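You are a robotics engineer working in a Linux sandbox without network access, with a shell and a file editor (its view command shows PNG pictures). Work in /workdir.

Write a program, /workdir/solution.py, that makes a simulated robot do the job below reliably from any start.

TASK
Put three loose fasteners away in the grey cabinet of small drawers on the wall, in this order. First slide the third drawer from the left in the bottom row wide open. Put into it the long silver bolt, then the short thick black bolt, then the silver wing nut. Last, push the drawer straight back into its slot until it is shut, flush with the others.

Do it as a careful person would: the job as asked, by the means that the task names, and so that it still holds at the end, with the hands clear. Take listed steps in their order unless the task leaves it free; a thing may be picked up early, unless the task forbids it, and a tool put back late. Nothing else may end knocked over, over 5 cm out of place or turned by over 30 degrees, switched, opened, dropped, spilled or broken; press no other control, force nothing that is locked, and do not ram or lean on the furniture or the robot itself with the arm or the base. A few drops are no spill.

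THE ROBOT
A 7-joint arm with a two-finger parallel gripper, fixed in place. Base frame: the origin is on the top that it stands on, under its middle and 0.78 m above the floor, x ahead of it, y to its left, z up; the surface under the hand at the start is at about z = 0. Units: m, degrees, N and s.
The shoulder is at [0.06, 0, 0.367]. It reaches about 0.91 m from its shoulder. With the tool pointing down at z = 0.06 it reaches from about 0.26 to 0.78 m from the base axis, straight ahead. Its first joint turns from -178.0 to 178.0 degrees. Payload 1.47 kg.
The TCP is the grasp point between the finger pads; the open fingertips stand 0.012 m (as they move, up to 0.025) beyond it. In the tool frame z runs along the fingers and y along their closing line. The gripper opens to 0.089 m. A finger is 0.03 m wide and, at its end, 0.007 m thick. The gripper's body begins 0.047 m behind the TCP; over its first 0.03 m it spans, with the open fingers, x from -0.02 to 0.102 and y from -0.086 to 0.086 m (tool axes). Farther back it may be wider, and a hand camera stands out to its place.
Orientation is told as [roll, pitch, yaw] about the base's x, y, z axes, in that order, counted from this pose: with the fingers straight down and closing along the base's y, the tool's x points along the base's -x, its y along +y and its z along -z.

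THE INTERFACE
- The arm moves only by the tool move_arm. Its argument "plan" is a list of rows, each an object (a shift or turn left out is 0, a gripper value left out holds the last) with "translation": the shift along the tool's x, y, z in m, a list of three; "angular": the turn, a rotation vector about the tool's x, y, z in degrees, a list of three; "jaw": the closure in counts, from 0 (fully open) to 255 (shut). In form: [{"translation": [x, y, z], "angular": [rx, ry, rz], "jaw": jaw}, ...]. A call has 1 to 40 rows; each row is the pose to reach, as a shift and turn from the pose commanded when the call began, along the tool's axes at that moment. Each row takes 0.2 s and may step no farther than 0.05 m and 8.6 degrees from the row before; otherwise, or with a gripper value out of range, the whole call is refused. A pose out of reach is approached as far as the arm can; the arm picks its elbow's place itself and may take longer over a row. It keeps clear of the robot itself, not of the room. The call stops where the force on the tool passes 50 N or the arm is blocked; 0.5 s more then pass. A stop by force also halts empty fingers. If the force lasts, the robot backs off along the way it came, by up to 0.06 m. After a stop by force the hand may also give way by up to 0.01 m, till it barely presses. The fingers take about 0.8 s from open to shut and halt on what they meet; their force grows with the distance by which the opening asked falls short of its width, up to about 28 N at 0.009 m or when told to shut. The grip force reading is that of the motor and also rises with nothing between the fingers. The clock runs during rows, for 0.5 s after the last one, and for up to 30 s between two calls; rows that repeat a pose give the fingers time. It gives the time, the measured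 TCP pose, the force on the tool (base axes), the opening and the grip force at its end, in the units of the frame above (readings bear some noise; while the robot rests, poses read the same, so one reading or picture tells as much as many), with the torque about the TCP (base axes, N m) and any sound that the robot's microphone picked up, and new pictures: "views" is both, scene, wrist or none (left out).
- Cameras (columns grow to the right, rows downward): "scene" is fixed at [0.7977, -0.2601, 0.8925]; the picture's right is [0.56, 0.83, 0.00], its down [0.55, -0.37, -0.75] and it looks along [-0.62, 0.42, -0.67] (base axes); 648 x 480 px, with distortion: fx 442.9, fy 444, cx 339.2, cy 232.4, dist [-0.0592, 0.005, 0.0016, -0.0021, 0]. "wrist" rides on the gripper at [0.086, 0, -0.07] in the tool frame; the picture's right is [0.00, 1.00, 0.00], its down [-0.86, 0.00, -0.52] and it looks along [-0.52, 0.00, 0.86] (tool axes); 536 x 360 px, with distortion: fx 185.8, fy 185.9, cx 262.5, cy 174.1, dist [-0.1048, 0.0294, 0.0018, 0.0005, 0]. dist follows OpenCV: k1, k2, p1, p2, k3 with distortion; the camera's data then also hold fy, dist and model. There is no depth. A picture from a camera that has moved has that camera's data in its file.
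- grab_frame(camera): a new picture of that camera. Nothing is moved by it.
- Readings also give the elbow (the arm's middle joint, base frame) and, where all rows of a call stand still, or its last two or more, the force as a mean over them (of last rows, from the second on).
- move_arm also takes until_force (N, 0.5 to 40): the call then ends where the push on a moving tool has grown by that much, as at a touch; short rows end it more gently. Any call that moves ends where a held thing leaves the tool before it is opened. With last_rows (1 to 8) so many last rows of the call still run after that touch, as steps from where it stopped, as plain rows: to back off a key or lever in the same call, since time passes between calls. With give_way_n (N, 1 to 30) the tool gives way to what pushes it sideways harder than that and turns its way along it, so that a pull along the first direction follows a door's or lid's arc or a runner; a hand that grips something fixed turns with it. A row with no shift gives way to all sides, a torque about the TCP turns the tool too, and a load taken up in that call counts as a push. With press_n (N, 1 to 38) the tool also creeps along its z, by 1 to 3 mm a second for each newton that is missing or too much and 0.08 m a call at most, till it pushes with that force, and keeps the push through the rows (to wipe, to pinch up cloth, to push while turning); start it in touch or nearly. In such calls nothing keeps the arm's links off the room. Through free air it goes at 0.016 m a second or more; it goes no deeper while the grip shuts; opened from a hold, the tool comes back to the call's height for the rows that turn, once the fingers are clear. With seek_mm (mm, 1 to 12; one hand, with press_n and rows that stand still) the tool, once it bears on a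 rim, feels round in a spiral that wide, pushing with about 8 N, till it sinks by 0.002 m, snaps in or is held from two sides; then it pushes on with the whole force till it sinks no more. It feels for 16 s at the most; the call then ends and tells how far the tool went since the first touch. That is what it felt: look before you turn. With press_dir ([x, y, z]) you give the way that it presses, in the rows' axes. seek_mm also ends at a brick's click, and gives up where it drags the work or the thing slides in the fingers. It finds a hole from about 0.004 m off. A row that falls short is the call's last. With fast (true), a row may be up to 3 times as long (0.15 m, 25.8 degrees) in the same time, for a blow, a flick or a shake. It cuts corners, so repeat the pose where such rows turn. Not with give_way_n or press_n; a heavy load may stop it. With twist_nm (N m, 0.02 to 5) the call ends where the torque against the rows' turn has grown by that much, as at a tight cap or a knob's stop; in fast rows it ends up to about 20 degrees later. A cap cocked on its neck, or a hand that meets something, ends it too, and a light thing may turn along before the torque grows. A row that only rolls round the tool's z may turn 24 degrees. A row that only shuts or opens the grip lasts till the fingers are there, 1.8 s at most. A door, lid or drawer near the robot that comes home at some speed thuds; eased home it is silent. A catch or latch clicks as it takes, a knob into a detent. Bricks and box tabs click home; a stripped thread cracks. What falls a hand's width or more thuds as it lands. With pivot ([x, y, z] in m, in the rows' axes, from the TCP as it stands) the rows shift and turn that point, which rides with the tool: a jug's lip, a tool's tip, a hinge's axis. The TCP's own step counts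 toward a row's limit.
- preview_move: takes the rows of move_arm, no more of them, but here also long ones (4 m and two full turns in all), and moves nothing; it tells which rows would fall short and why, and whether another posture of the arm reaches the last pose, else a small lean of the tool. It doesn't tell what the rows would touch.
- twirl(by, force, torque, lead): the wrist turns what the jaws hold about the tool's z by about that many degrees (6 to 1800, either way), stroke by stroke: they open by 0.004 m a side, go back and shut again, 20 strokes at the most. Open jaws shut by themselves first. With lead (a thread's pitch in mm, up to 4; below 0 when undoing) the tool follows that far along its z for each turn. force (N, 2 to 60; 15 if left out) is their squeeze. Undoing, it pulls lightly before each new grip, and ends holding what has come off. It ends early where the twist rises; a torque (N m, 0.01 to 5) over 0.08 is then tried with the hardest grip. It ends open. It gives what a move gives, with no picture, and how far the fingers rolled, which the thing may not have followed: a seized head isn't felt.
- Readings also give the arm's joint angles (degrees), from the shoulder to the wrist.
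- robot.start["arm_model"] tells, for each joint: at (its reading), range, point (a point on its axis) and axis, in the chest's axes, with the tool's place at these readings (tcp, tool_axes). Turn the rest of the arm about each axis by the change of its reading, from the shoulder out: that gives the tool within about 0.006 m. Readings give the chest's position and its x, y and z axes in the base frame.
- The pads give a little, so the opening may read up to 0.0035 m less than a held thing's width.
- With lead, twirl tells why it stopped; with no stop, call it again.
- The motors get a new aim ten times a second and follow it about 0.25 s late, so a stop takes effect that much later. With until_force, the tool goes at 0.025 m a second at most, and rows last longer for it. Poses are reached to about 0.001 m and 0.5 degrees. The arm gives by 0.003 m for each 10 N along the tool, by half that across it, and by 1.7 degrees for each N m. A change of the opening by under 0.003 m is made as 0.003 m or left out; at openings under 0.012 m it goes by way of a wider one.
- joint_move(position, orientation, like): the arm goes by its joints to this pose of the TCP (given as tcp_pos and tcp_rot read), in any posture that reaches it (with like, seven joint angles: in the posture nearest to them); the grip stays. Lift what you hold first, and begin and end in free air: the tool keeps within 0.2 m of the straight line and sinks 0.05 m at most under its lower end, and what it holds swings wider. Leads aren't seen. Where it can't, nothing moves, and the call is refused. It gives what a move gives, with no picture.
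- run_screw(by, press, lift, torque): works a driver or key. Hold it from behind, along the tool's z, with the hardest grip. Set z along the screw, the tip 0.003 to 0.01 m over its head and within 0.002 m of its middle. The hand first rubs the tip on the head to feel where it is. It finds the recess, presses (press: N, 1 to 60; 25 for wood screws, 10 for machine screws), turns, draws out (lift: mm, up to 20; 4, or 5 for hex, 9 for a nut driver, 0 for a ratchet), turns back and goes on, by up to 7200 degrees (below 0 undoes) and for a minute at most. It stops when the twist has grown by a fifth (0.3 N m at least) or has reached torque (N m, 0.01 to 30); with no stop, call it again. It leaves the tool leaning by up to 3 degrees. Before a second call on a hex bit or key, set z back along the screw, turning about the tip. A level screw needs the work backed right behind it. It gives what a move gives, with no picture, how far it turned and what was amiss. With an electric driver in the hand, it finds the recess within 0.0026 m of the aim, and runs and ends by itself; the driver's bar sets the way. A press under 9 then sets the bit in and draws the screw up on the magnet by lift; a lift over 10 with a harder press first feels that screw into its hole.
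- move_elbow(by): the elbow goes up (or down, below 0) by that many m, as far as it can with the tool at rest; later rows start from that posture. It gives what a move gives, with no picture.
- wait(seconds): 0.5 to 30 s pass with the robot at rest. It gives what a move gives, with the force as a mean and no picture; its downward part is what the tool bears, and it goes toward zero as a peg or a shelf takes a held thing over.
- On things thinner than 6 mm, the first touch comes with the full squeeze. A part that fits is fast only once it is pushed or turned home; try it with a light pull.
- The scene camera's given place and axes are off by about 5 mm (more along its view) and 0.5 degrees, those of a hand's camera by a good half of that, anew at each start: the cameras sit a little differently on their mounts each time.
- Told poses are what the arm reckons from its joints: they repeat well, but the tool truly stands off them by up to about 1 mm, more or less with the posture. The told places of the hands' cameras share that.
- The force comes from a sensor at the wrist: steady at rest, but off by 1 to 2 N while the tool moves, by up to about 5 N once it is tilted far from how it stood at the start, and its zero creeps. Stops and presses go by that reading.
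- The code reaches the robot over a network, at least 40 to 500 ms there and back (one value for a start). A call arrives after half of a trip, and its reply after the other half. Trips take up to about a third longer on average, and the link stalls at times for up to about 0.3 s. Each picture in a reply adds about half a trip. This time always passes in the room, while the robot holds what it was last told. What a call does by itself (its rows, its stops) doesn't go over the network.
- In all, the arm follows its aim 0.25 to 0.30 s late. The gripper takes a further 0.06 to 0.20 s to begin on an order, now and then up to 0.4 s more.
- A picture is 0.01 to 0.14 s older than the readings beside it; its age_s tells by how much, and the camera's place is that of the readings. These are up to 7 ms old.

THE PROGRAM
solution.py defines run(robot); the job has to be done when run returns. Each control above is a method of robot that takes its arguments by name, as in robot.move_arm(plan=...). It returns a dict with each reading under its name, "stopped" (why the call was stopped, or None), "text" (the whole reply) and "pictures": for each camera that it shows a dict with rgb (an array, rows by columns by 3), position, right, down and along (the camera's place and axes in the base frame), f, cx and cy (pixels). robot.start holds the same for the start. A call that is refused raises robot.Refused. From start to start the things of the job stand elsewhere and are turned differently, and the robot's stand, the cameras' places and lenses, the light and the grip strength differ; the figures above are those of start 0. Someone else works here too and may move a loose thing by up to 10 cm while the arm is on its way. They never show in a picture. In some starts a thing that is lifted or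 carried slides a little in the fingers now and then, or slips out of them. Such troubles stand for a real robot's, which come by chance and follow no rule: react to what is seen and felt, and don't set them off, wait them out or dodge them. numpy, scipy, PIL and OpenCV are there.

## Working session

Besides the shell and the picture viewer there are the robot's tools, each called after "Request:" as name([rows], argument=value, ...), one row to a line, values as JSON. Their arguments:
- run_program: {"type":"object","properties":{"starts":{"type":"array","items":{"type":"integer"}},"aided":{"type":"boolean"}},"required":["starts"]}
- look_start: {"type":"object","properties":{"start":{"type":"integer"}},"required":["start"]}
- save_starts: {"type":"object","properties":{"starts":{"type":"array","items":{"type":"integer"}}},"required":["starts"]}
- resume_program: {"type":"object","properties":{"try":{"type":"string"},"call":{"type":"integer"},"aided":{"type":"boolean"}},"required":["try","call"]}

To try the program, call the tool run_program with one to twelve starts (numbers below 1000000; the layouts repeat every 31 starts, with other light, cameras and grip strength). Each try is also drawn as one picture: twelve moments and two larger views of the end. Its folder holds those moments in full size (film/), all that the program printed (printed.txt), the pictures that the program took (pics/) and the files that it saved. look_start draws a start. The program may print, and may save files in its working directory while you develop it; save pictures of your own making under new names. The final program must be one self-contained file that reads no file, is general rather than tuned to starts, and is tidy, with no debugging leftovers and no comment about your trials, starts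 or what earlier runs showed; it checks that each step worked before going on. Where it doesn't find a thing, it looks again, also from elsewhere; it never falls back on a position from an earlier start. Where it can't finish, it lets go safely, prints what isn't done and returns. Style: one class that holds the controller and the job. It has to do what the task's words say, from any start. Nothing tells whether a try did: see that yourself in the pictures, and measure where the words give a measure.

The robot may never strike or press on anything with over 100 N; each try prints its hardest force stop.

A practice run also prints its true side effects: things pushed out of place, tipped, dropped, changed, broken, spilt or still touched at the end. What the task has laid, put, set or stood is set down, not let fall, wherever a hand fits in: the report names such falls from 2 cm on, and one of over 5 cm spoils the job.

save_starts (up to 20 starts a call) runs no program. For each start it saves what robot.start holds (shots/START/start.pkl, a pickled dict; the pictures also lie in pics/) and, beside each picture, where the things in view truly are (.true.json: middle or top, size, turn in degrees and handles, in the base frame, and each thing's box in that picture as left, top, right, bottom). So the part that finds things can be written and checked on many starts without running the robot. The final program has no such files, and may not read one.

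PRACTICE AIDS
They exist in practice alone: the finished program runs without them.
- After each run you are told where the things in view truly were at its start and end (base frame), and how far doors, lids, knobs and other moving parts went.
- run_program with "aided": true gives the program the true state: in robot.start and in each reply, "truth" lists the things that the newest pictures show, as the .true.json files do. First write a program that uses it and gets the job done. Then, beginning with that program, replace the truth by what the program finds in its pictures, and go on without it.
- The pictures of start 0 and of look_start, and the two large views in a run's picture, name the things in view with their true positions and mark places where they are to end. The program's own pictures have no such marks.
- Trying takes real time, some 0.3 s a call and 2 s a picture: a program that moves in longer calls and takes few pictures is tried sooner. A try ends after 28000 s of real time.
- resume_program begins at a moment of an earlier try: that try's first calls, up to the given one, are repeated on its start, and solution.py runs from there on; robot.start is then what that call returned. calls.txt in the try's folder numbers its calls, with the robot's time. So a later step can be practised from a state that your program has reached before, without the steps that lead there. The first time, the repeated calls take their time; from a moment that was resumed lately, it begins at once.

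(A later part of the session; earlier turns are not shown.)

```bash
cd /workdir && sed -n 330,760p core.py
```

```text
    def open_drawer(self):
        """Feel where the shut drawer's tab ends, pinch it by its sides and draw it to the stop.

        The pinched tab draws the hand onto the drawer's middle line, which fixes the frame.
        """
        self.move(self.tab_pose(TAB_TOUCH - 0.045), self.tab_pose(TAB_TOUCH - 0.022), opening=0)
        self.require(self.touch(self.tab_pose(TAB_TOUCH + 0.018)), "the drawer's tab was not felt")
        self.set_frame(0, np.array([0, self.pos[1] - TAB_TOUCH, 0]))
        self.shift(y=-0.012)
        for _ in range(4):
            self.grip(TAB_WIDTH + 0.022)
            self.touch(self.tab_pose(-0.030), step=0.008, force=4)
            self.grip(0)
            self.require(self.pinches_tab(), "the drawer's tab was not caught")
            aside = self.pos[0]
            self.set_frame(0, np.array([aside, 0, 0]))
            if abs(aside) < 0.0025:
                break
        start = self.pos[1]
        self.move(self.tab_pose(start - TRAVEL + 0.008), step=0.01)
        self.set_frame(np.arctan2(self.pos[0], start - self.pos[1]), np.zeros(3))
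        self.touch(self.tab_pose(start - TRAVEL - 0.01), step=0.0015, force=6)
        opened = start - self.pos[1] > TRAVEL - 0.006 and self.pinches_tab()
        self.grip(TAB_WIDTH + 0.02)
        self.move((self.pos + [0, -0.035, 0], self.facing()), (np.array([0, -0.2, 0.36]), self.facing(25)))
        self.require(opened, 'the drawer did not open')

    def shut_drawer(self):
        """Push the drawer home by its tab, till the tab is felt where it was at first."""
        self.require(self.swing((0, -0.21, 0.36), self.facing(25)), 'the drawer is out of reach')
        self.move(self.tab_pose(TAB_TOUCH - TRAVEL - 0.03), self.tab_pose(TAB_TOUCH - TRAVEL - 0.01), opening=0)
        self.move(self.tab_pose(TAB_TOUCH - 0.008), step=0.008)
        for force in (5, 15, 30):
            self.touch(self.tab_pose(TAB_TOUCH + 0.012), step=0.0015, force=force)
            gap = TAB_TOUCH - self.pos[1]
            if gap < 0.001:
                break
        self.move(self.tab_pose(TAB_TOUCH - 0.05), (np.array([0, -0.18, 0.36]), self.facing(15)))
        self.require(gap < 0.001, 'the drawer stands out by %.0f mm' % (1000 * gap))

    def over_drawer(self, y=-0.24, z=0.345, tilt=8):
        return np.array([0, y, z]), self.downward(-np.pi / 2, (0, np.radians(tilt)))

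    def drawer_gain(self):
        """Look into the open drawer; gives the area that changed since the last look (mm2)."""
        self.move(self.over_drawer(-0.082), opening=FULL_OPENING)
        floor = self.top_view(self.look(), np.array([-0.032, -0.118, DRAWER_FLOOR + LYING]), (64, 118))
        floor = np.log(cv2.GaussianBlur(floor.mean(2), (0, 0), 1.2) + 8)
        change = floor - (floor if self.contents is None else self.contents)
        self.contents = floor
        self.move(self.over_drawer())
        return np.sum(abs(change - np.nanmedian(change)) > 0.2)

    # ---------------------------------------------------------------- seeing the fasteners

    @staticmethod
    def solids(name):
        """A lying fastener as convex solids (mm), each with how much it stands out."""
        def ring(radius, corners):
            angles = 2 * np.pi / corners * np.arange(corners)
            return radius * np.c_[np.cos(angles), np.sin(angles)]

        if name != 'wing nut':
            return [([[x, y, 8 + z] for x in ends for y, z in ring(radius, corners)], 1)
                    for *ends, radius, corners in FASTENERS[name]['rods']]
        wings = [([[side * x, y, z] for x, z in WING for y in (-1.1, 1.1)], 0.6) for side in (1, -1)]
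        return wings + [([[x, y, z] for z in (low, 8) for x, y in ring(radius, 12)], shade)
                        for low, radius, shade in ((0, 6.2, 0.5), (8, 6.2, 1), (8, 2.8, 0.1))]

    def silhouette(self, name, heading, eye):
        """A fastener in a top view taken from eye (mm from it), and a mask with a margin."""
        shape, mask = np.zeros((2, 85, 85), np.uint8)
        for corners, shade in self.solids(name):
            corners = corners @ self.turn([0, 0, 1], heading).T
            seen = eye[:2] + (corners[:, :2] - eye[:2]) * (eye[2] - 1000 * LYING) / (eye[2] - corners[:, 2:])
            hull = cv2.convexHull(np.int32(np.round(16 * (seen + 42))))
            cv2.fillConvexPoly(shape, hull, int(255 * shade), shift=4)
            cv2.fillConvexPoly(mask, hull, 1, shift=4)
        return (cv2.GaussianBlur(np.float32(shape) / 255, (0, 0), np.linalg.norm(eye) / 230),
                np.float32(cv2.dilate(mask, cv2.getStructuringElement(cv2.MORPH_ELLIPSE, (17, 17)))))

    def relief(self, view, name, corner, size):
        """A top view, and how far each pixel stands out: from an earlier picture if the view
        comes with one, else from the green bench as black or silver."""
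        top = self.top_view(view, corner, size)
        if 'earlier' in view:
            now, then = (np.log(cv2.GaussianBlur(image, (0, 0), 1) + 10)
                         for image in (top, self.top_view(view['earlier'], corner, size)))
            now -= np.nanmedian(now - then, axis=(0, 1))
            change = np.maximum(now - cv2.dilate(then, None), cv2.erode(then, None) - now)
            tint = 70 * np.where(np.isnan(now - then), 0, change.clip(0, 0.85)).max(2)
        else:
            green = top[..., 1] > 1.15 * top[..., 0]
            bench = np.median(top[green], axis=0) if green.any() else np.full(3, 50, np.float32)
            red, green, blue = cv2.split(np.where(np.isnan(top), bench, top) / bench[1])
            tint = 75 * red - 100 * green if name == 'black bolt' else 50 * np.sqrt(np.minimum(red, blue) + 0.2)
        smooth = cv2.GaussianBlur(tint, (0, 0), 2)
        ground = np.maximum(*(cv2.morphologyEx(smooth, cv2.MORPH_OPEN, np.ones(box)) for box in ((35, 35), (1, 81))))
        return np.nan_to_num(top), tint - ground

    def fit(self, view, name, near):
        """Fit a fastener's silhouette near a place. Gives the score, place and heading."""
        top, relief = (image[40:-40, 40:-40]
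                       for image in self.relief(view, name, near + [-0.1, -0.1, LYING], (201, 201)))

        def match(heading):
            shape, mask = self.silhouette(name, heading, 1000 * (view['place'] - near))
            scores = cv2.matchTemplate(relief, shape, cv2.TM_CCOEFF_NORMED, mask=mask)
            _, score, _, corner = cv2.minMaxLoc(np.nan_to_num(scores, posinf=0))
            return score, corner, heading, shape, mask

        best = max(map(match, np.radians(np.arange(0, 360, 12))), key=lambda found: found[0])
        score, (x, y), heading, shape, mask = max(map(match, best[2] + np.radians([-6, -3, 0, 3, 6])),
                                                  key=lambda found: found[0])
        relief, top = relief[y:y + 85, x:x + 85], top[y:y + 85, x:x + 85]
        place = near + np.array([x - 18, y - 18, 0]) / 1000
        inner, outer = shape > 0.6 * shape.max(), (mask > 0) & (shape < 0.05)
        colour, around = top[inner].mean(0) + 1, top[outer]
        score *= (0.88 < colour[1] / colour[0] < 1.38) * min(1, (relief[inner].mean() - relief[outer].mean()) / 15)
        if 'earlier' not in view:
            past_edge = place[1] + (np.nonzero(outer)[0] - 42) / 1000 < BENCH[0, 1] + 0.03
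            on_bench = np.mean((around[:, 1] > 1.15 * around[:, 0]) | past_edge)
            shade = colour[1] / (np.median(around[:, 1]) + 1)
            score *= (shade < 0.82 if name == 'black bolt' else shade > 1.2) * np.clip(2 * on_bench - 0.8, 0, 1)
        return Sighting(score, place, heading, view)

    def spot(self, view, name, area, least=0.6):
        """The best sighting of a fastener that the picture gives within an area, or None."""
        corner, size = np.r_[area[0] - 0.05, 0], np.int32(1000 * (area[1] - area[0]) + 100)
        relief = cv2.GaussianBlur(self.relief(view, name, corner + [0, 0, LYING], tuple(size))[1], (0, 0), 4)
        peaks = (relief == cv2.dilate(relief, np.ones((31, 31)))) & (relief > 7)
        plain = {key: view[key] for key in view if key != 'earlier'}
        sightings = []
        for row, column in sorted(np.argwhere(peaks[50:-50, 50:-50]) + 50, key=lambda at: -relief[tuple(at)])[:12]:
            near = corner + [column / 1000, row / 1000, 0]
            seen = self.fit(view, name, near)
            weight = seen.score - 0.08 * sum(np.linalg.norm((seen.place - at)[:2]) < 0.02 for at in self.doubtful)
            if weight > least and all(self.fit(plain, other, near).score < max(0.65, seen.score)
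                                      for other in self.loose if other != name):
                sightings.append(seen._replace(score=weight))
        return max(sightings, key=lambda seen: seen.score, default=None)

    def survey(self, places):
        """Look down on the bench from one place after another; gives each place with its picture."""
        self.grip(FULL_OPENING)
        for x, y, height in places:
            pose = self.above(np.array([x, y, 0]), -np.pi / 2, height)
            if pose and self.swing(*pose):
                yield (x, y, height), self.look(hide_fingers=True)

    def search_strip(self, name):
        sightings = (self.spot(view, name, CLEAR_STRIP) for _, view in self.survey(SURVEYS))
        return next(filter(None, sightings), None)

    def search_changes(self, name):
        """Find a fallen fastener as what is new on the bench, and its height by the lines of sight."""
        sightings = list(filter(None, (self.spot(dict(view, earlier=self.overviews[at]), name, BENCH, least=0.45)
                                       for at, view in self.survey(self.overviews))))
        if not sightings:
            return None
        best = max(sightings, key=lambda seen: seen.score)
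        heights = np.arange(0, 0.03, 0.002)[:, None]
        tracks = np.array([seen.place + (seen.view['place'] - seen.place) * heights / seen.view['place'][2]
                           for seen in sightings if np.linalg.norm(seen.place - best.place) < 0.03])
        return best._replace(place=tracks[:, tracks.var(0).sum(1).argmin()].mean(0))

    def look_closely(self, name, place):
        area = np.clip(place[:2] + [[-0.12], [0.12]], *CLEAR_STRIP)
        return self.spot(self.look(hide_fingers=True), name, area)

    # ---------------------------------------------------------------- moving the fasteners

    def leaning(self, pos, heading, tilt):
        """Fingers down, but leant along the arm to help with a place very near or very far."""
        out = (pos - self.shoulder)[:2]
        distance = np.linalg.norm(out)
        return self.downward(heading, out / distance * np.radians(tilt) * (1 if distance > 0.45 else -1))

    def easy(self, pos, rot):
        joints = self.posture(pos, rot)
        return joints is not None and 35 < np.degrees(joints[3]) < 176 and abs(joints[6]) < 2.9

    def above(self, pos, heading, distance=0.1):
        """The most upright pose that points at pos from a distance and is reached with ease, or None."""
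        turns = (self.leaning(pos, heading, tilt) for tilt in TILTS)
        poses = ((pos - distance * rot[:, 2], rot) for rot in turns)
        return next((pose for pose in poses if self.easy(*pose)), None)

    def plate_clearance(self, pos, rot):
        """The gap between the hand and the rim of the plate that the robot stands on."""
        rim = np.linspace(PLATE, np.roll(PLATE, 1, axis=0), 60).reshape(-1, 3)
        rim = ((np.vstack([rim, rim - [0, 0, 0.02]]) - self.origin) @ self.axes - pos) @ rot
        return min(np.linalg.norm(rim - np.clip(rim, *box), axis=1).min() for box in HAND_BOXES)

    def grasps(self, name, seen):
        """The ways to take a fastener, the best first: upright, square to it, clear of the robot's
        plate, with the fingertips on free bench, and unlike those that have failed."""
        kind, options = FASTENERS[name], []
        top = cv2.GaussianBlur(self.top_view(seen.view, seen.place + [-0.08, -0.08, LYING], (161, 161)), (0, 0), 1.5)
        occupied = top[..., 1] < 1.12 * top[..., 0]
        along = self.turn([0, 0, 1], seen.heading)[:, 0]
        for flip, askew, tilt, shift, wider in product((0, np.pi), np.radians([0, 15, -15, 30, -30, 45, -45]),
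                                                       TILTS, kind['shifts'], (0, 0.01, -0.012)):
            heading, opening = seen.heading + flip + askew, kind['opening'] + wider + 0.02 * abs(askew)
            rot = self.leaning(seen.place, heading, tilt)
            droop = (opening / 2 + 0.007) * abs(rot[2, 1]) + 0.011 * abs(rot[2, 0])
            pos = seen.place + shift * along + [0, 0, LYING] - (TIP + droop - LYING) * rot[:, 2]
            over_clutter = max(0, 0.11 * rot[1, 0] + min(0, pos[1] - CLEAR_STRIP[1, 1] + 0.02))
            if over_clutter > 0.05:
                continue
            tips = [[x, side * (opening / 2 + y), 0]
                    for x, y, side in product((-0.012, 0, 0.012), (0, 0.005, 0.01), (1, -1))]
            columns, rows, _ = np.int32(1000 * (shift * along + tips @ rot.T) + 80.5).T
            repeats = sum(np.linalg.norm(pos - other.pos) + abs(opening - other.opening)
                          + 0.02 * abs(np.sin(heading - other.heading)) < 0.006 for other in self.failed)
            cost = (tilt / 10 + 70 * rot[2, 1] ** 2 + 4 * abs(askew) + 80 * abs(wider)
                    + 80 * abs(shift - kind['shifts'][0]) + 0.3 * np.sin(heading) - 0.3 * rot[:, 0] @ self.rot[:, 0]
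                    + 60 * over_clutter + 400 * max(0, 0.01 - self.plate_clearance(pos, rot))
                    + 12 * max(0, occupied[rows, columns].mean() - 0.06) + 1.5 * repeats)
            options.append((cost, Grasp(heading, pos, rot, opening)))
        options.sort(key=lambda option: option[0])
        return (grasp for _, grasp in options if self.easy(grasp.pos, grasp.rot))

    @staticmethod
    def short_of(grasp, distance):
        return grasp.pos - distance * grasp.rot[:, 2], grasp.rot

    def hover(self, grasp):
        """A pose over a grasp, or before it, where the hand has room to turn; or None."""
        return self.above(np.minimum(grasp.pos, [np.inf, CLEAR_STRIP[1, 1], np.inf]), grasp.heading, 0.125)

    def approach(self, name):
        """Find a fastener, hover over it and look again. Gives the grasp to take it, or None."""
        in_the_clear = self.search_strip(name)
        seen, hovering = in_the_clear or self.search_changes(name), False
        if seen is None:
            self.require(self.doubtful, 'the %s was not found' % name)
            self.doubtful = []
            return None
        for _ in range(5):
            for grasp in islice(self.grasps(name, seen), 60):
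                hover = self.hover(grasp)
                if hover is None:
                    continue
                if hovering and np.linalg.norm(hover[0] - self.pos) < 0.04 and self.rot[:, 0] @ hover[1][:, 0] > -0.2:
                    if self.in_reach(*(self.short_of(grasp, at) for at in (0.08, 0.035, -0.006)), opening=grasp.opening):
                        return grasp
                elif self.swing(*hover):
                    break
            else:
                break
            place, hovering = seen.place, True
            seen = self.look_closely(name, place) if in_the_clear else seen
            if seen is None:
                self.doubtful.append(place)
                break
        return None

    def descend(self, grasp, opening=None):
        """Feel down along a grasp. False if something is met well before it."""
        self.move(self.short_of(grasp, 0.11), opening=opening)
        if not self.touch(self.short_of(grasp, 0.025), step=0.005, force=5):
            self.touch(self.short_of(grasp, TIP - 0.007 - grasp.pos[2]), step=0.003)
        return self.pos[2] < grasp.pos[2] + 0.007

    def lift(self, grasp):
        clear = self.short_of(grasp, max(0.09, self.pos[2] + 0.01 - grasp.pos[2]))
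        return self.move(clear, self.hover(grasp), step=0.025)

    def pick(self, name, grasp):
        """Come down around a fastener, shut the fingers and lift. False if it isn't held then."""
        if self.descend(grasp, grasp.opening):
            self.shift(z=max(0, 1.2 * grasp.opening ** 2 - 0.01 * abs(grasp.rot[2, 1])))
            self.grip(0)
            if not (self.holding and self.width < FASTENERS[name]['span']):
                self.grip(grasp.opening)
        if not self.holding:
            self.doubtful.append(grasp.pos)
            self.failed.append(grasp)
        return self.lift(grasp) and self.holding

    def carry(self, pos, rot):
        """Take the hand to a downward pose, round the stand and turning the way its wrist allows."""
        roll = self.posture(pos, rot)[6] - self.joints[6]
        heading = np.arctan2(self.rot[1, 0], self.rot[0, 0])
        sweep = self.wrap(np.arctan2(rot[1, 0], rot[0, 0]) - heading + roll) - roll
        start, lean = self.pos, self.rot[:2, 2]
        poses = []
        for part in (0.2, 0.4, 0.6, 0.8):
            place = start + (pos - start) * part
            out = (place - self.shoulder) * [1, 1, 0]
            place += out * max(0, 0.3 / np.linalg.norm(out) - 1)
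            poses.append((place, self.downward(heading + sweep * part, lean + (rot[:2, 2] - lean) * part)))
        return self.move(*poses, (pos, rot))

    def set_down(self, y, tilt):
        """Lower the held thing into the drawer and let go if it comes to bear low enough."""
        floor = DRAWER_FLOOR + TIP
        entry = self.over_drawer(-0.082, tilt=tilt)
        if not self.move(entry):
            return
        inside = self.over_drawer(np.clip(y, -0.09, -0.07), floor + 0.03, tilt)
        if not self.touch(inside, self.over_drawer(y, floor + 0.018, tilt), step=0.006):
            self.touch(self.over_drawer(y, floor - 0.006, tilt))
        if self.holding and self.pos[2] < floor + 0.025:
            self.grip(self.width + 0.0045)
        way_out = [(self.pos + [0, 0, 0.018], self.rot), inside] if self.pos[2] < floor + 0.025 else []
        self.move(*way_out, entry, step=0.012)

    def put_back(self, grasp):
        """Lay the held thing down again where it was taken."""
        self.carry(*self.hover(grasp))
        self.descend(grasp)
        self.grip(self.width + 0.012)
        self.lift(grasp)

    def put_away(self, name):
        """Take a fastener to the drawer, anew after each mishap, till it is seen inside."""
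        self.doubtful, self.failed = [], []
        for _ in range(14):
            grasp = self.approach(name)
            if grasp is None:
                continue
            if self.pick(name, grasp) and self.carry(*self.over_drawer()):
                for y, tilt in (FASTENERS[name]['spot'], (-0.075, 8)):
                    if self.holding:
                        self.set_down(y, tilt)
                if self.holding:
                    self.move(self.over_drawer())
                elif self.drawer_gain() > 60:
                    self.loose.remove(name)
                    return
            if self.holding:
                self.put_back(grasp)
        raise RuntimeError('the %s could not be put away' % name)

    # ---------------------------------------------------------------- the job

    def run(self):
        try:
            self.find_cabinet()
            self.face_drawer()
            self.open_drawer()
            self.require(self.swing(*self.over_drawer()), 'the drawer is out of reach')
            self.drawer_gain()
            self.overviews = dict(self.survey(OVERVIEWS))
            for name in FASTENERS:
                self.put_away(name)
            self.shut_drawer()
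        except (RuntimeError, self.robot.Refused) as trouble:
            print('Not done:', trouble)


def run(robot):
    Job(robot).run()
```

```bash
cd /workdir && sed -n 760,1300p core.py
```

```text
(no output)
```

```bash
cd /workdir && cat mk.sh dev.py rep.py ed.py lg.py mont.py t24.py
```

```text
#!/bin/sh
(cat core.py; echo "DROPS=${1:-0}"; cat dev.py) > solution.py; python3 -c "import solution"


import pickle, time, traceback
LOG = []
def say(*a): LOG.append(' '.join(str(x) for x in a))
class Tap:
    def __init__(s, robot):
        s.r = robot; s.start = robot.start; s.Refused = robot.Refused; s.log = [('start', robot.start, None)]; s.job = None; s.n = 0
        s.truth = {t['name']: t for t in robot.start.get('truth', [])}
    def __getattr__(s, name):
        def call(**k):
            st = [f.name for f in traceback.extract_stack()[:-1]]
            tag = '>'.join([n for n in st[st.index('run') + 2:] if n not in ('move', 'touch', 'shift', 'look', 'swing', '<genexpr>', 'survey', 'put_away', 'run', '<module>')][-2:])
            s.n += 1
            try: rep = getattr(s.r, name)(**k)
            except s.Refused as e:
                say(s.n, tag, name, 'REFUSED', e); raise
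            j = s.job
            s.log.append((tag, rep, (j.origin.copy(), j.axes.copy())))
            for t in rep.get('truth', []): s.truth[t['name']] = t
            if 'tcp_pos' in rep:
                ex = [l for l in rep['text'].split('\n') if (':' not in l or l.startswith('sound')) and not l.startswith('stopped')]
                say('%3d %-24s %s t%.0f' % (s.n, tag, name[0], rep['time_s']), (j.axes.T @ (rep['tcp_pos'] - j.origin) * 1000).round(1), 'F', (j.axes.T @ rep['contact_force']).round(1), 'w%.1f' % (rep['width'] * 1000), np.round(rep['joint angles']).astype(int), 'g%.0f' % rep['gripper_force'], (rep['stopped'] or '').split(';')[0].replace('the force on the tool changed by as much as was asked', 'TOUCH'), ' '.join(ex))
            return rep
        return call
class Dev(Job):
    def err(s, yaw, place):
        d = [t for n, t in s.robot.truth.items() if n.startswith('bottom third') and 'axis' in t]
        if not d: return ''
        d = d[0]; Y = -np.array(d['axis']); C = np.c_[np.cross(Y, [0, 0, 1]), Y, [0, 0, 1]]
        o = np.array(d['handles'][0]) - np.array(d['axis']) * d['now'] + Y * .013; o[2] = 0
        A = C.T @ s.axes @ s.turn([0, 0, 1], yaw)
        return 'err %s yaw %.2f' % ((C.T @ (s.origin + s.axes @ place - o) * 1000).round(1)[:2], np.degrees(np.arctan2(A[1, 0], A[0, 0])))
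    def match_grid(s, *a, **k):
        r = super().match_grid(*a, **k); say('    GRID %.2f' % r[0], s.err(*r[1:])); return r
    def set_frame(s, yaw, place):
        super().set_frame(yaw, place); say('    FRAME', s.err(0, np.zeros(3)))
    def true_pose(s, name):
        t = s.robot.truth.get({'long bolt': 'bolt'}.get(name, name))
        if t is None: return None
        p = s.axes.T @ (t['centre'] - s.origin); p[2] = 0
        return p, np.radians(t['yaw']) - np.arctan2(s.axes[1, 0], s.axes[0, 0])
    def truths(s):
        return [(n[:5], (s.axes.T @ (t['centre'] - s.origin) * 1000).round().astype(int).tolist(), round(t['yaw'] - np.degrees(np.arctan2(s.axes[1, 0], s.axes[0, 0]))), round(t['tilt'])) for n, t in s.robot.truth.items() if n in ('bolt', 'black bolt', 'wing nut')]
    def drawer_gain(s):
        r = super().drawer_gain(); say('    GAIN', r, s.truths()); return r
    def fit(s, view, name, near):
        r = super().fit(view, name, near); s.fits.append((name[0], round(float(r[0]), 2), (r[1][:2] * 1000).round().astype(int).tolist())); return r
    def error(s, name, r):
        t = s.true_pose(name)
        if not (r and t): return ''
        d = (r.place - t[0]) * 1000; k = 2 if name == 'wing nut' else 1
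        return 'err side %.1f along %.1f dh %.0f' % (d @ s.rot[:, 1], d[:2] @ s.rot[:2, 0], np.degrees(s.wrap(k * (r.heading - t[1]))) / k)
    def spot(s, view, name, area, **k):
        s.fits = []; r = super().spot(view, name, area, **k)
        say('    SPOT', name, 'CH' * ('earlier' in view), r and ((r.place[:2] * 1000).round(), round(np.degrees(r.heading))), s.error(name, r), len(s.fits), [f for f in s.fits if f[1] > .3]); return r
    def search_changes(s, name):
        r = super().search_changes(name); say('    CHANGE', name, r and (r.place * 1000).round(), s.error(name, r), [t for t in s.truths() if t[0] == {'long ': 'bolt'}.get(name[:5], name[:5])]); return r
    if DROPS:
        def put_away(s, name):
            s.drops = DROPS[['long bolt', 'black bolt', 'wing nut'].index(name)]; s.name = name; s.rng = np.random.default_rng(int(s.robot.start['tcp_pos'][0] * 1e4) % 1000 + len(name))
            return super().put_away(name)
        def carry(s, pos, rot):
            if s.drops == 0 or pos[2] < .3: return super().carry(pos, rot)
            s.drops -= 1; p = np.array([s.rng.uniform(-.06, .12), s.rng.uniform(-.36, -.22), s.rng.uniform(.26, .32)])
            if super().carry(p, s.downward(-np.pi / 2 + s.rng.uniform(-.8, .8))): s.grip(.05); s.robot.wait(seconds=1.5); say('    DROP', s.name, (p * 1000).round())
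            return False
    def pick(s, name, g):
        say('    PICK', name, (g.pos * 1000).round(), round(np.degrees(g.heading)), 'open %.0f' % (g.opening * 1000)); r = super().pick(name, g); say('    HELD', r, '%.1f' % (s.width * 1000)); return r
    def in_reach(s, *a, **k):
        r = super().in_reach(*a, **k); say('    REACH', r, 'tilt %.0f' % np.degrees(np.arccos(min(1, -a[0][1][2, 2]))), 'clear %.3f' % s.plate_clearance(*a[-1])); return r
def run(robot):
    np.set_printoptions(suppress=True, linewidth=200)
    tap = Tap(robot); job = Dev(tap); tap.job = job
    try: job.run()
    finally:
        pickle.dump(tap.log, open('log.pkl', 'wb')); open('dev.txt', 'w').write('\n'.join(LOG) + '\n')
import sys,glob,re
V=len(sys.argv)>2
for run in sorted(glob.glob('runs/%s_*'%sys.argv[1])):
    try: L=open(run+'/dev.txt').read().split('\n')
    except Exception: print(run,'no log'); continue
    g=[l.split()[1] for l in L if 'GRID' in l]; fr=[l.strip()[10:] for l in L if 'FRAME' in l]
    print('==',run[5:],'grid',' '.join(g),'gain',*[l.split()[1] for l in L if 'GAIN' in l][1:],'frame',fr[-1:] ,'calls',len([l for l in L if re.match(r'\s*\d+ ',l)]))
    for l in L:
        if 'SPOT' in l and not V and ' None' in l: pass
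        elif 'SPOT' in l:
            m=re.search(r'side (\S+) along (\S+) dh (\S+)',l); sc=max([float(x) for x in re.findall(r"\('%s', (?:np.float\d+\()?([\d.]+)"%l.split()[1][0],l)]+[0])
            if V or ' CH ' not in l and (not m or abs(float(m[1]))>6 or abs(float(m[2]))>9 or 10<abs(float(m[3])) or sc<.7): print('  ',re.sub(r"np\.float\d+\(|array\(|[()',]|err ",'',l.strip()[5:])[:150])
        elif 'pick>grip' in l and (' w0.' in l or ' w-0' in l): print('   empty grasp',l[:4])
        elif 'CHANGE' in l or 'DROP' in l: print(re.sub(r"[()',]|err ",'',l)[:150])
        elif 'REACH' in l and ('False' in l or 'tilt 0' not in l): print(l[:80])
        elif 'REFUSED' in l or 'left the tool' in l or 'out of reach' in l or 'put_back' in l: print(l[:60],l[l.rfind(' g'):][:90])
    print('   ',*[l[l.find('['):] for l in L if 'GAIN' in l][-1:])
class F:
    def __init__(s,p): s.p=p; s.s=open(p).read()
    def rep(s,a,b):
        assert s.s.count(a)==1,(s.s.count(a),a); s.s=s.s.replace(a,b)
    def between(s,a,b,new):
        i=s.s.index(a); j=s.s.index(b,i); s.s=s.s[:i]+new+s.s[j:]
    def save(s): open(s.p,'w').write(s.s)
import pickle,cv2,numpy as np,glob
def pics(run,tag=None,cam='wrist'):
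    L=pickle.load(open(f'runs/{run}/log.pkl','rb'))
    return [(i,t,r,f) for i,(t,r,f) in enumerate(L) if i and cam in r.get('pictures',{}) and (tag is None or tag in t)]
def im(r,cam='wrist',txt=''):
    a=r['pictures'][cam]['rgb'][:,:,::-1].copy(); cv2.putText(a,txt,(5,15),0,.5,(0,255,255),1); return a
import pickle,sys,cv2,numpy as np
def mont(ims,cols):
    h=max(i.shape[0] for i in ims);w=max(i.shape[1] for i in ims)
    rows=(len(ims)+cols-1)//cols
    M=np.zeros((rows*h,cols*w,3),np.uint8)
    for k,i in enumerate(ims):
        M[k//cols*h:k//cols*h+i.shape[0],k%cols*w:k%cols*w+i.shape[1]]=i
    return M
if __name__=='__main__':
  for g in range(4):
    ims=[]
    for i in range(g*9,g*9+9):
        s=pickle.load(open(f'shots/{i}/start.pkl','rb'))
        im=s['pictures']['scene']['rgb'][:,:,::-1].copy()
        cv2.putText(im,str(i),(5,25),0,0.8,(0,255,255),2)
        ims.append(im)
    cv2.imwrite(f'v/scene{g}.png',mont(ims,3))
    ims=[]
    for i in range(g*9,g*9+9):
        s=pickle.load(open(f'shots/{i}/start.pkl','rb'))
        im=s['pictures']['wrist']['rgb'][:,:,::-1].copy()
        cv2.putText(im,str(i),(5,25),0,0.8,(0,255,255),2)
        ims.append(im)
    cv2.imwrite(f'v/wrist{g}.png',mont(ims,3))
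from lg import *
import core,time
from ds import NAMES
from mont import mont
np.set_printoptions(suppress=True,linewidth=200,precision=0)
ims=[]
for s in (13,14,15):
    L=pickle.load(open(f'runs/013_start{s}/log.pkl','rb'))
    class R:
        start=L[0][1]
        def grab_frame(s,camera): return s.rep
    j=core.Job(R()); j.origin,j.axes=L[-1][2]
    P=[r for t,r,f in L[1:] if r.get('pictures') and t==''][:3]; Q=[r for t,r,f in L[1:] if r.get('pictures') and 'search_ch' in t][:3]
    V=[]
    for r in P+Q: j.robot.rep=r; V.append(j.look(hide_fingers=True))
    j.state=[r for t,r,f in L if 'search_ch' in t and 'tcp_pos' in r][1]
    j.overviews=dict(enumerate(V[:3])); j.survey=lambda places: enumerate(V[3:])
    seen=j.search_changes('long bolt'); t=time.time(); G=list(core.islice(j.grasps('long bolt',seen),2)); print(s,'%.2f'%seen.score,seen.place*1e3,'%.1fs'%(time.time()-t))
    top=np.nan_to_num(j.top_view(seen.view,seen.place+[-.08,-.08,.008],(161,161))); top=cv2.resize(top,None,fx=3,fy=3,interpolation=cv2.INTER_CUBIC).clip(0,170)[:,:,::-1]*1.5; top=np.ascontiguousarray(top,np.uint8)
    for g,c in zip(G,((0,255,255),(255,0,255))):
        for sd in(1,-1):
            q=np.array([[x,sd*(g.opening/2+y),.017] for x,y in((-.011,0),(.011,0),(.011,.007),(-.011,.007))])@g.rot.T+g.pos-seen.place
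            cv2.polylines(top,[np.int32((q[:,:2]*1e3+80.5)*3)],True,c,1)
    ims.append(top[::-1])
cv2.imwrite('v/a.png',mont(ims,3))
```

```bash
cd /workdir && ./mk.sh && cp core.py core_v3.py
```

```text
(no output)
```

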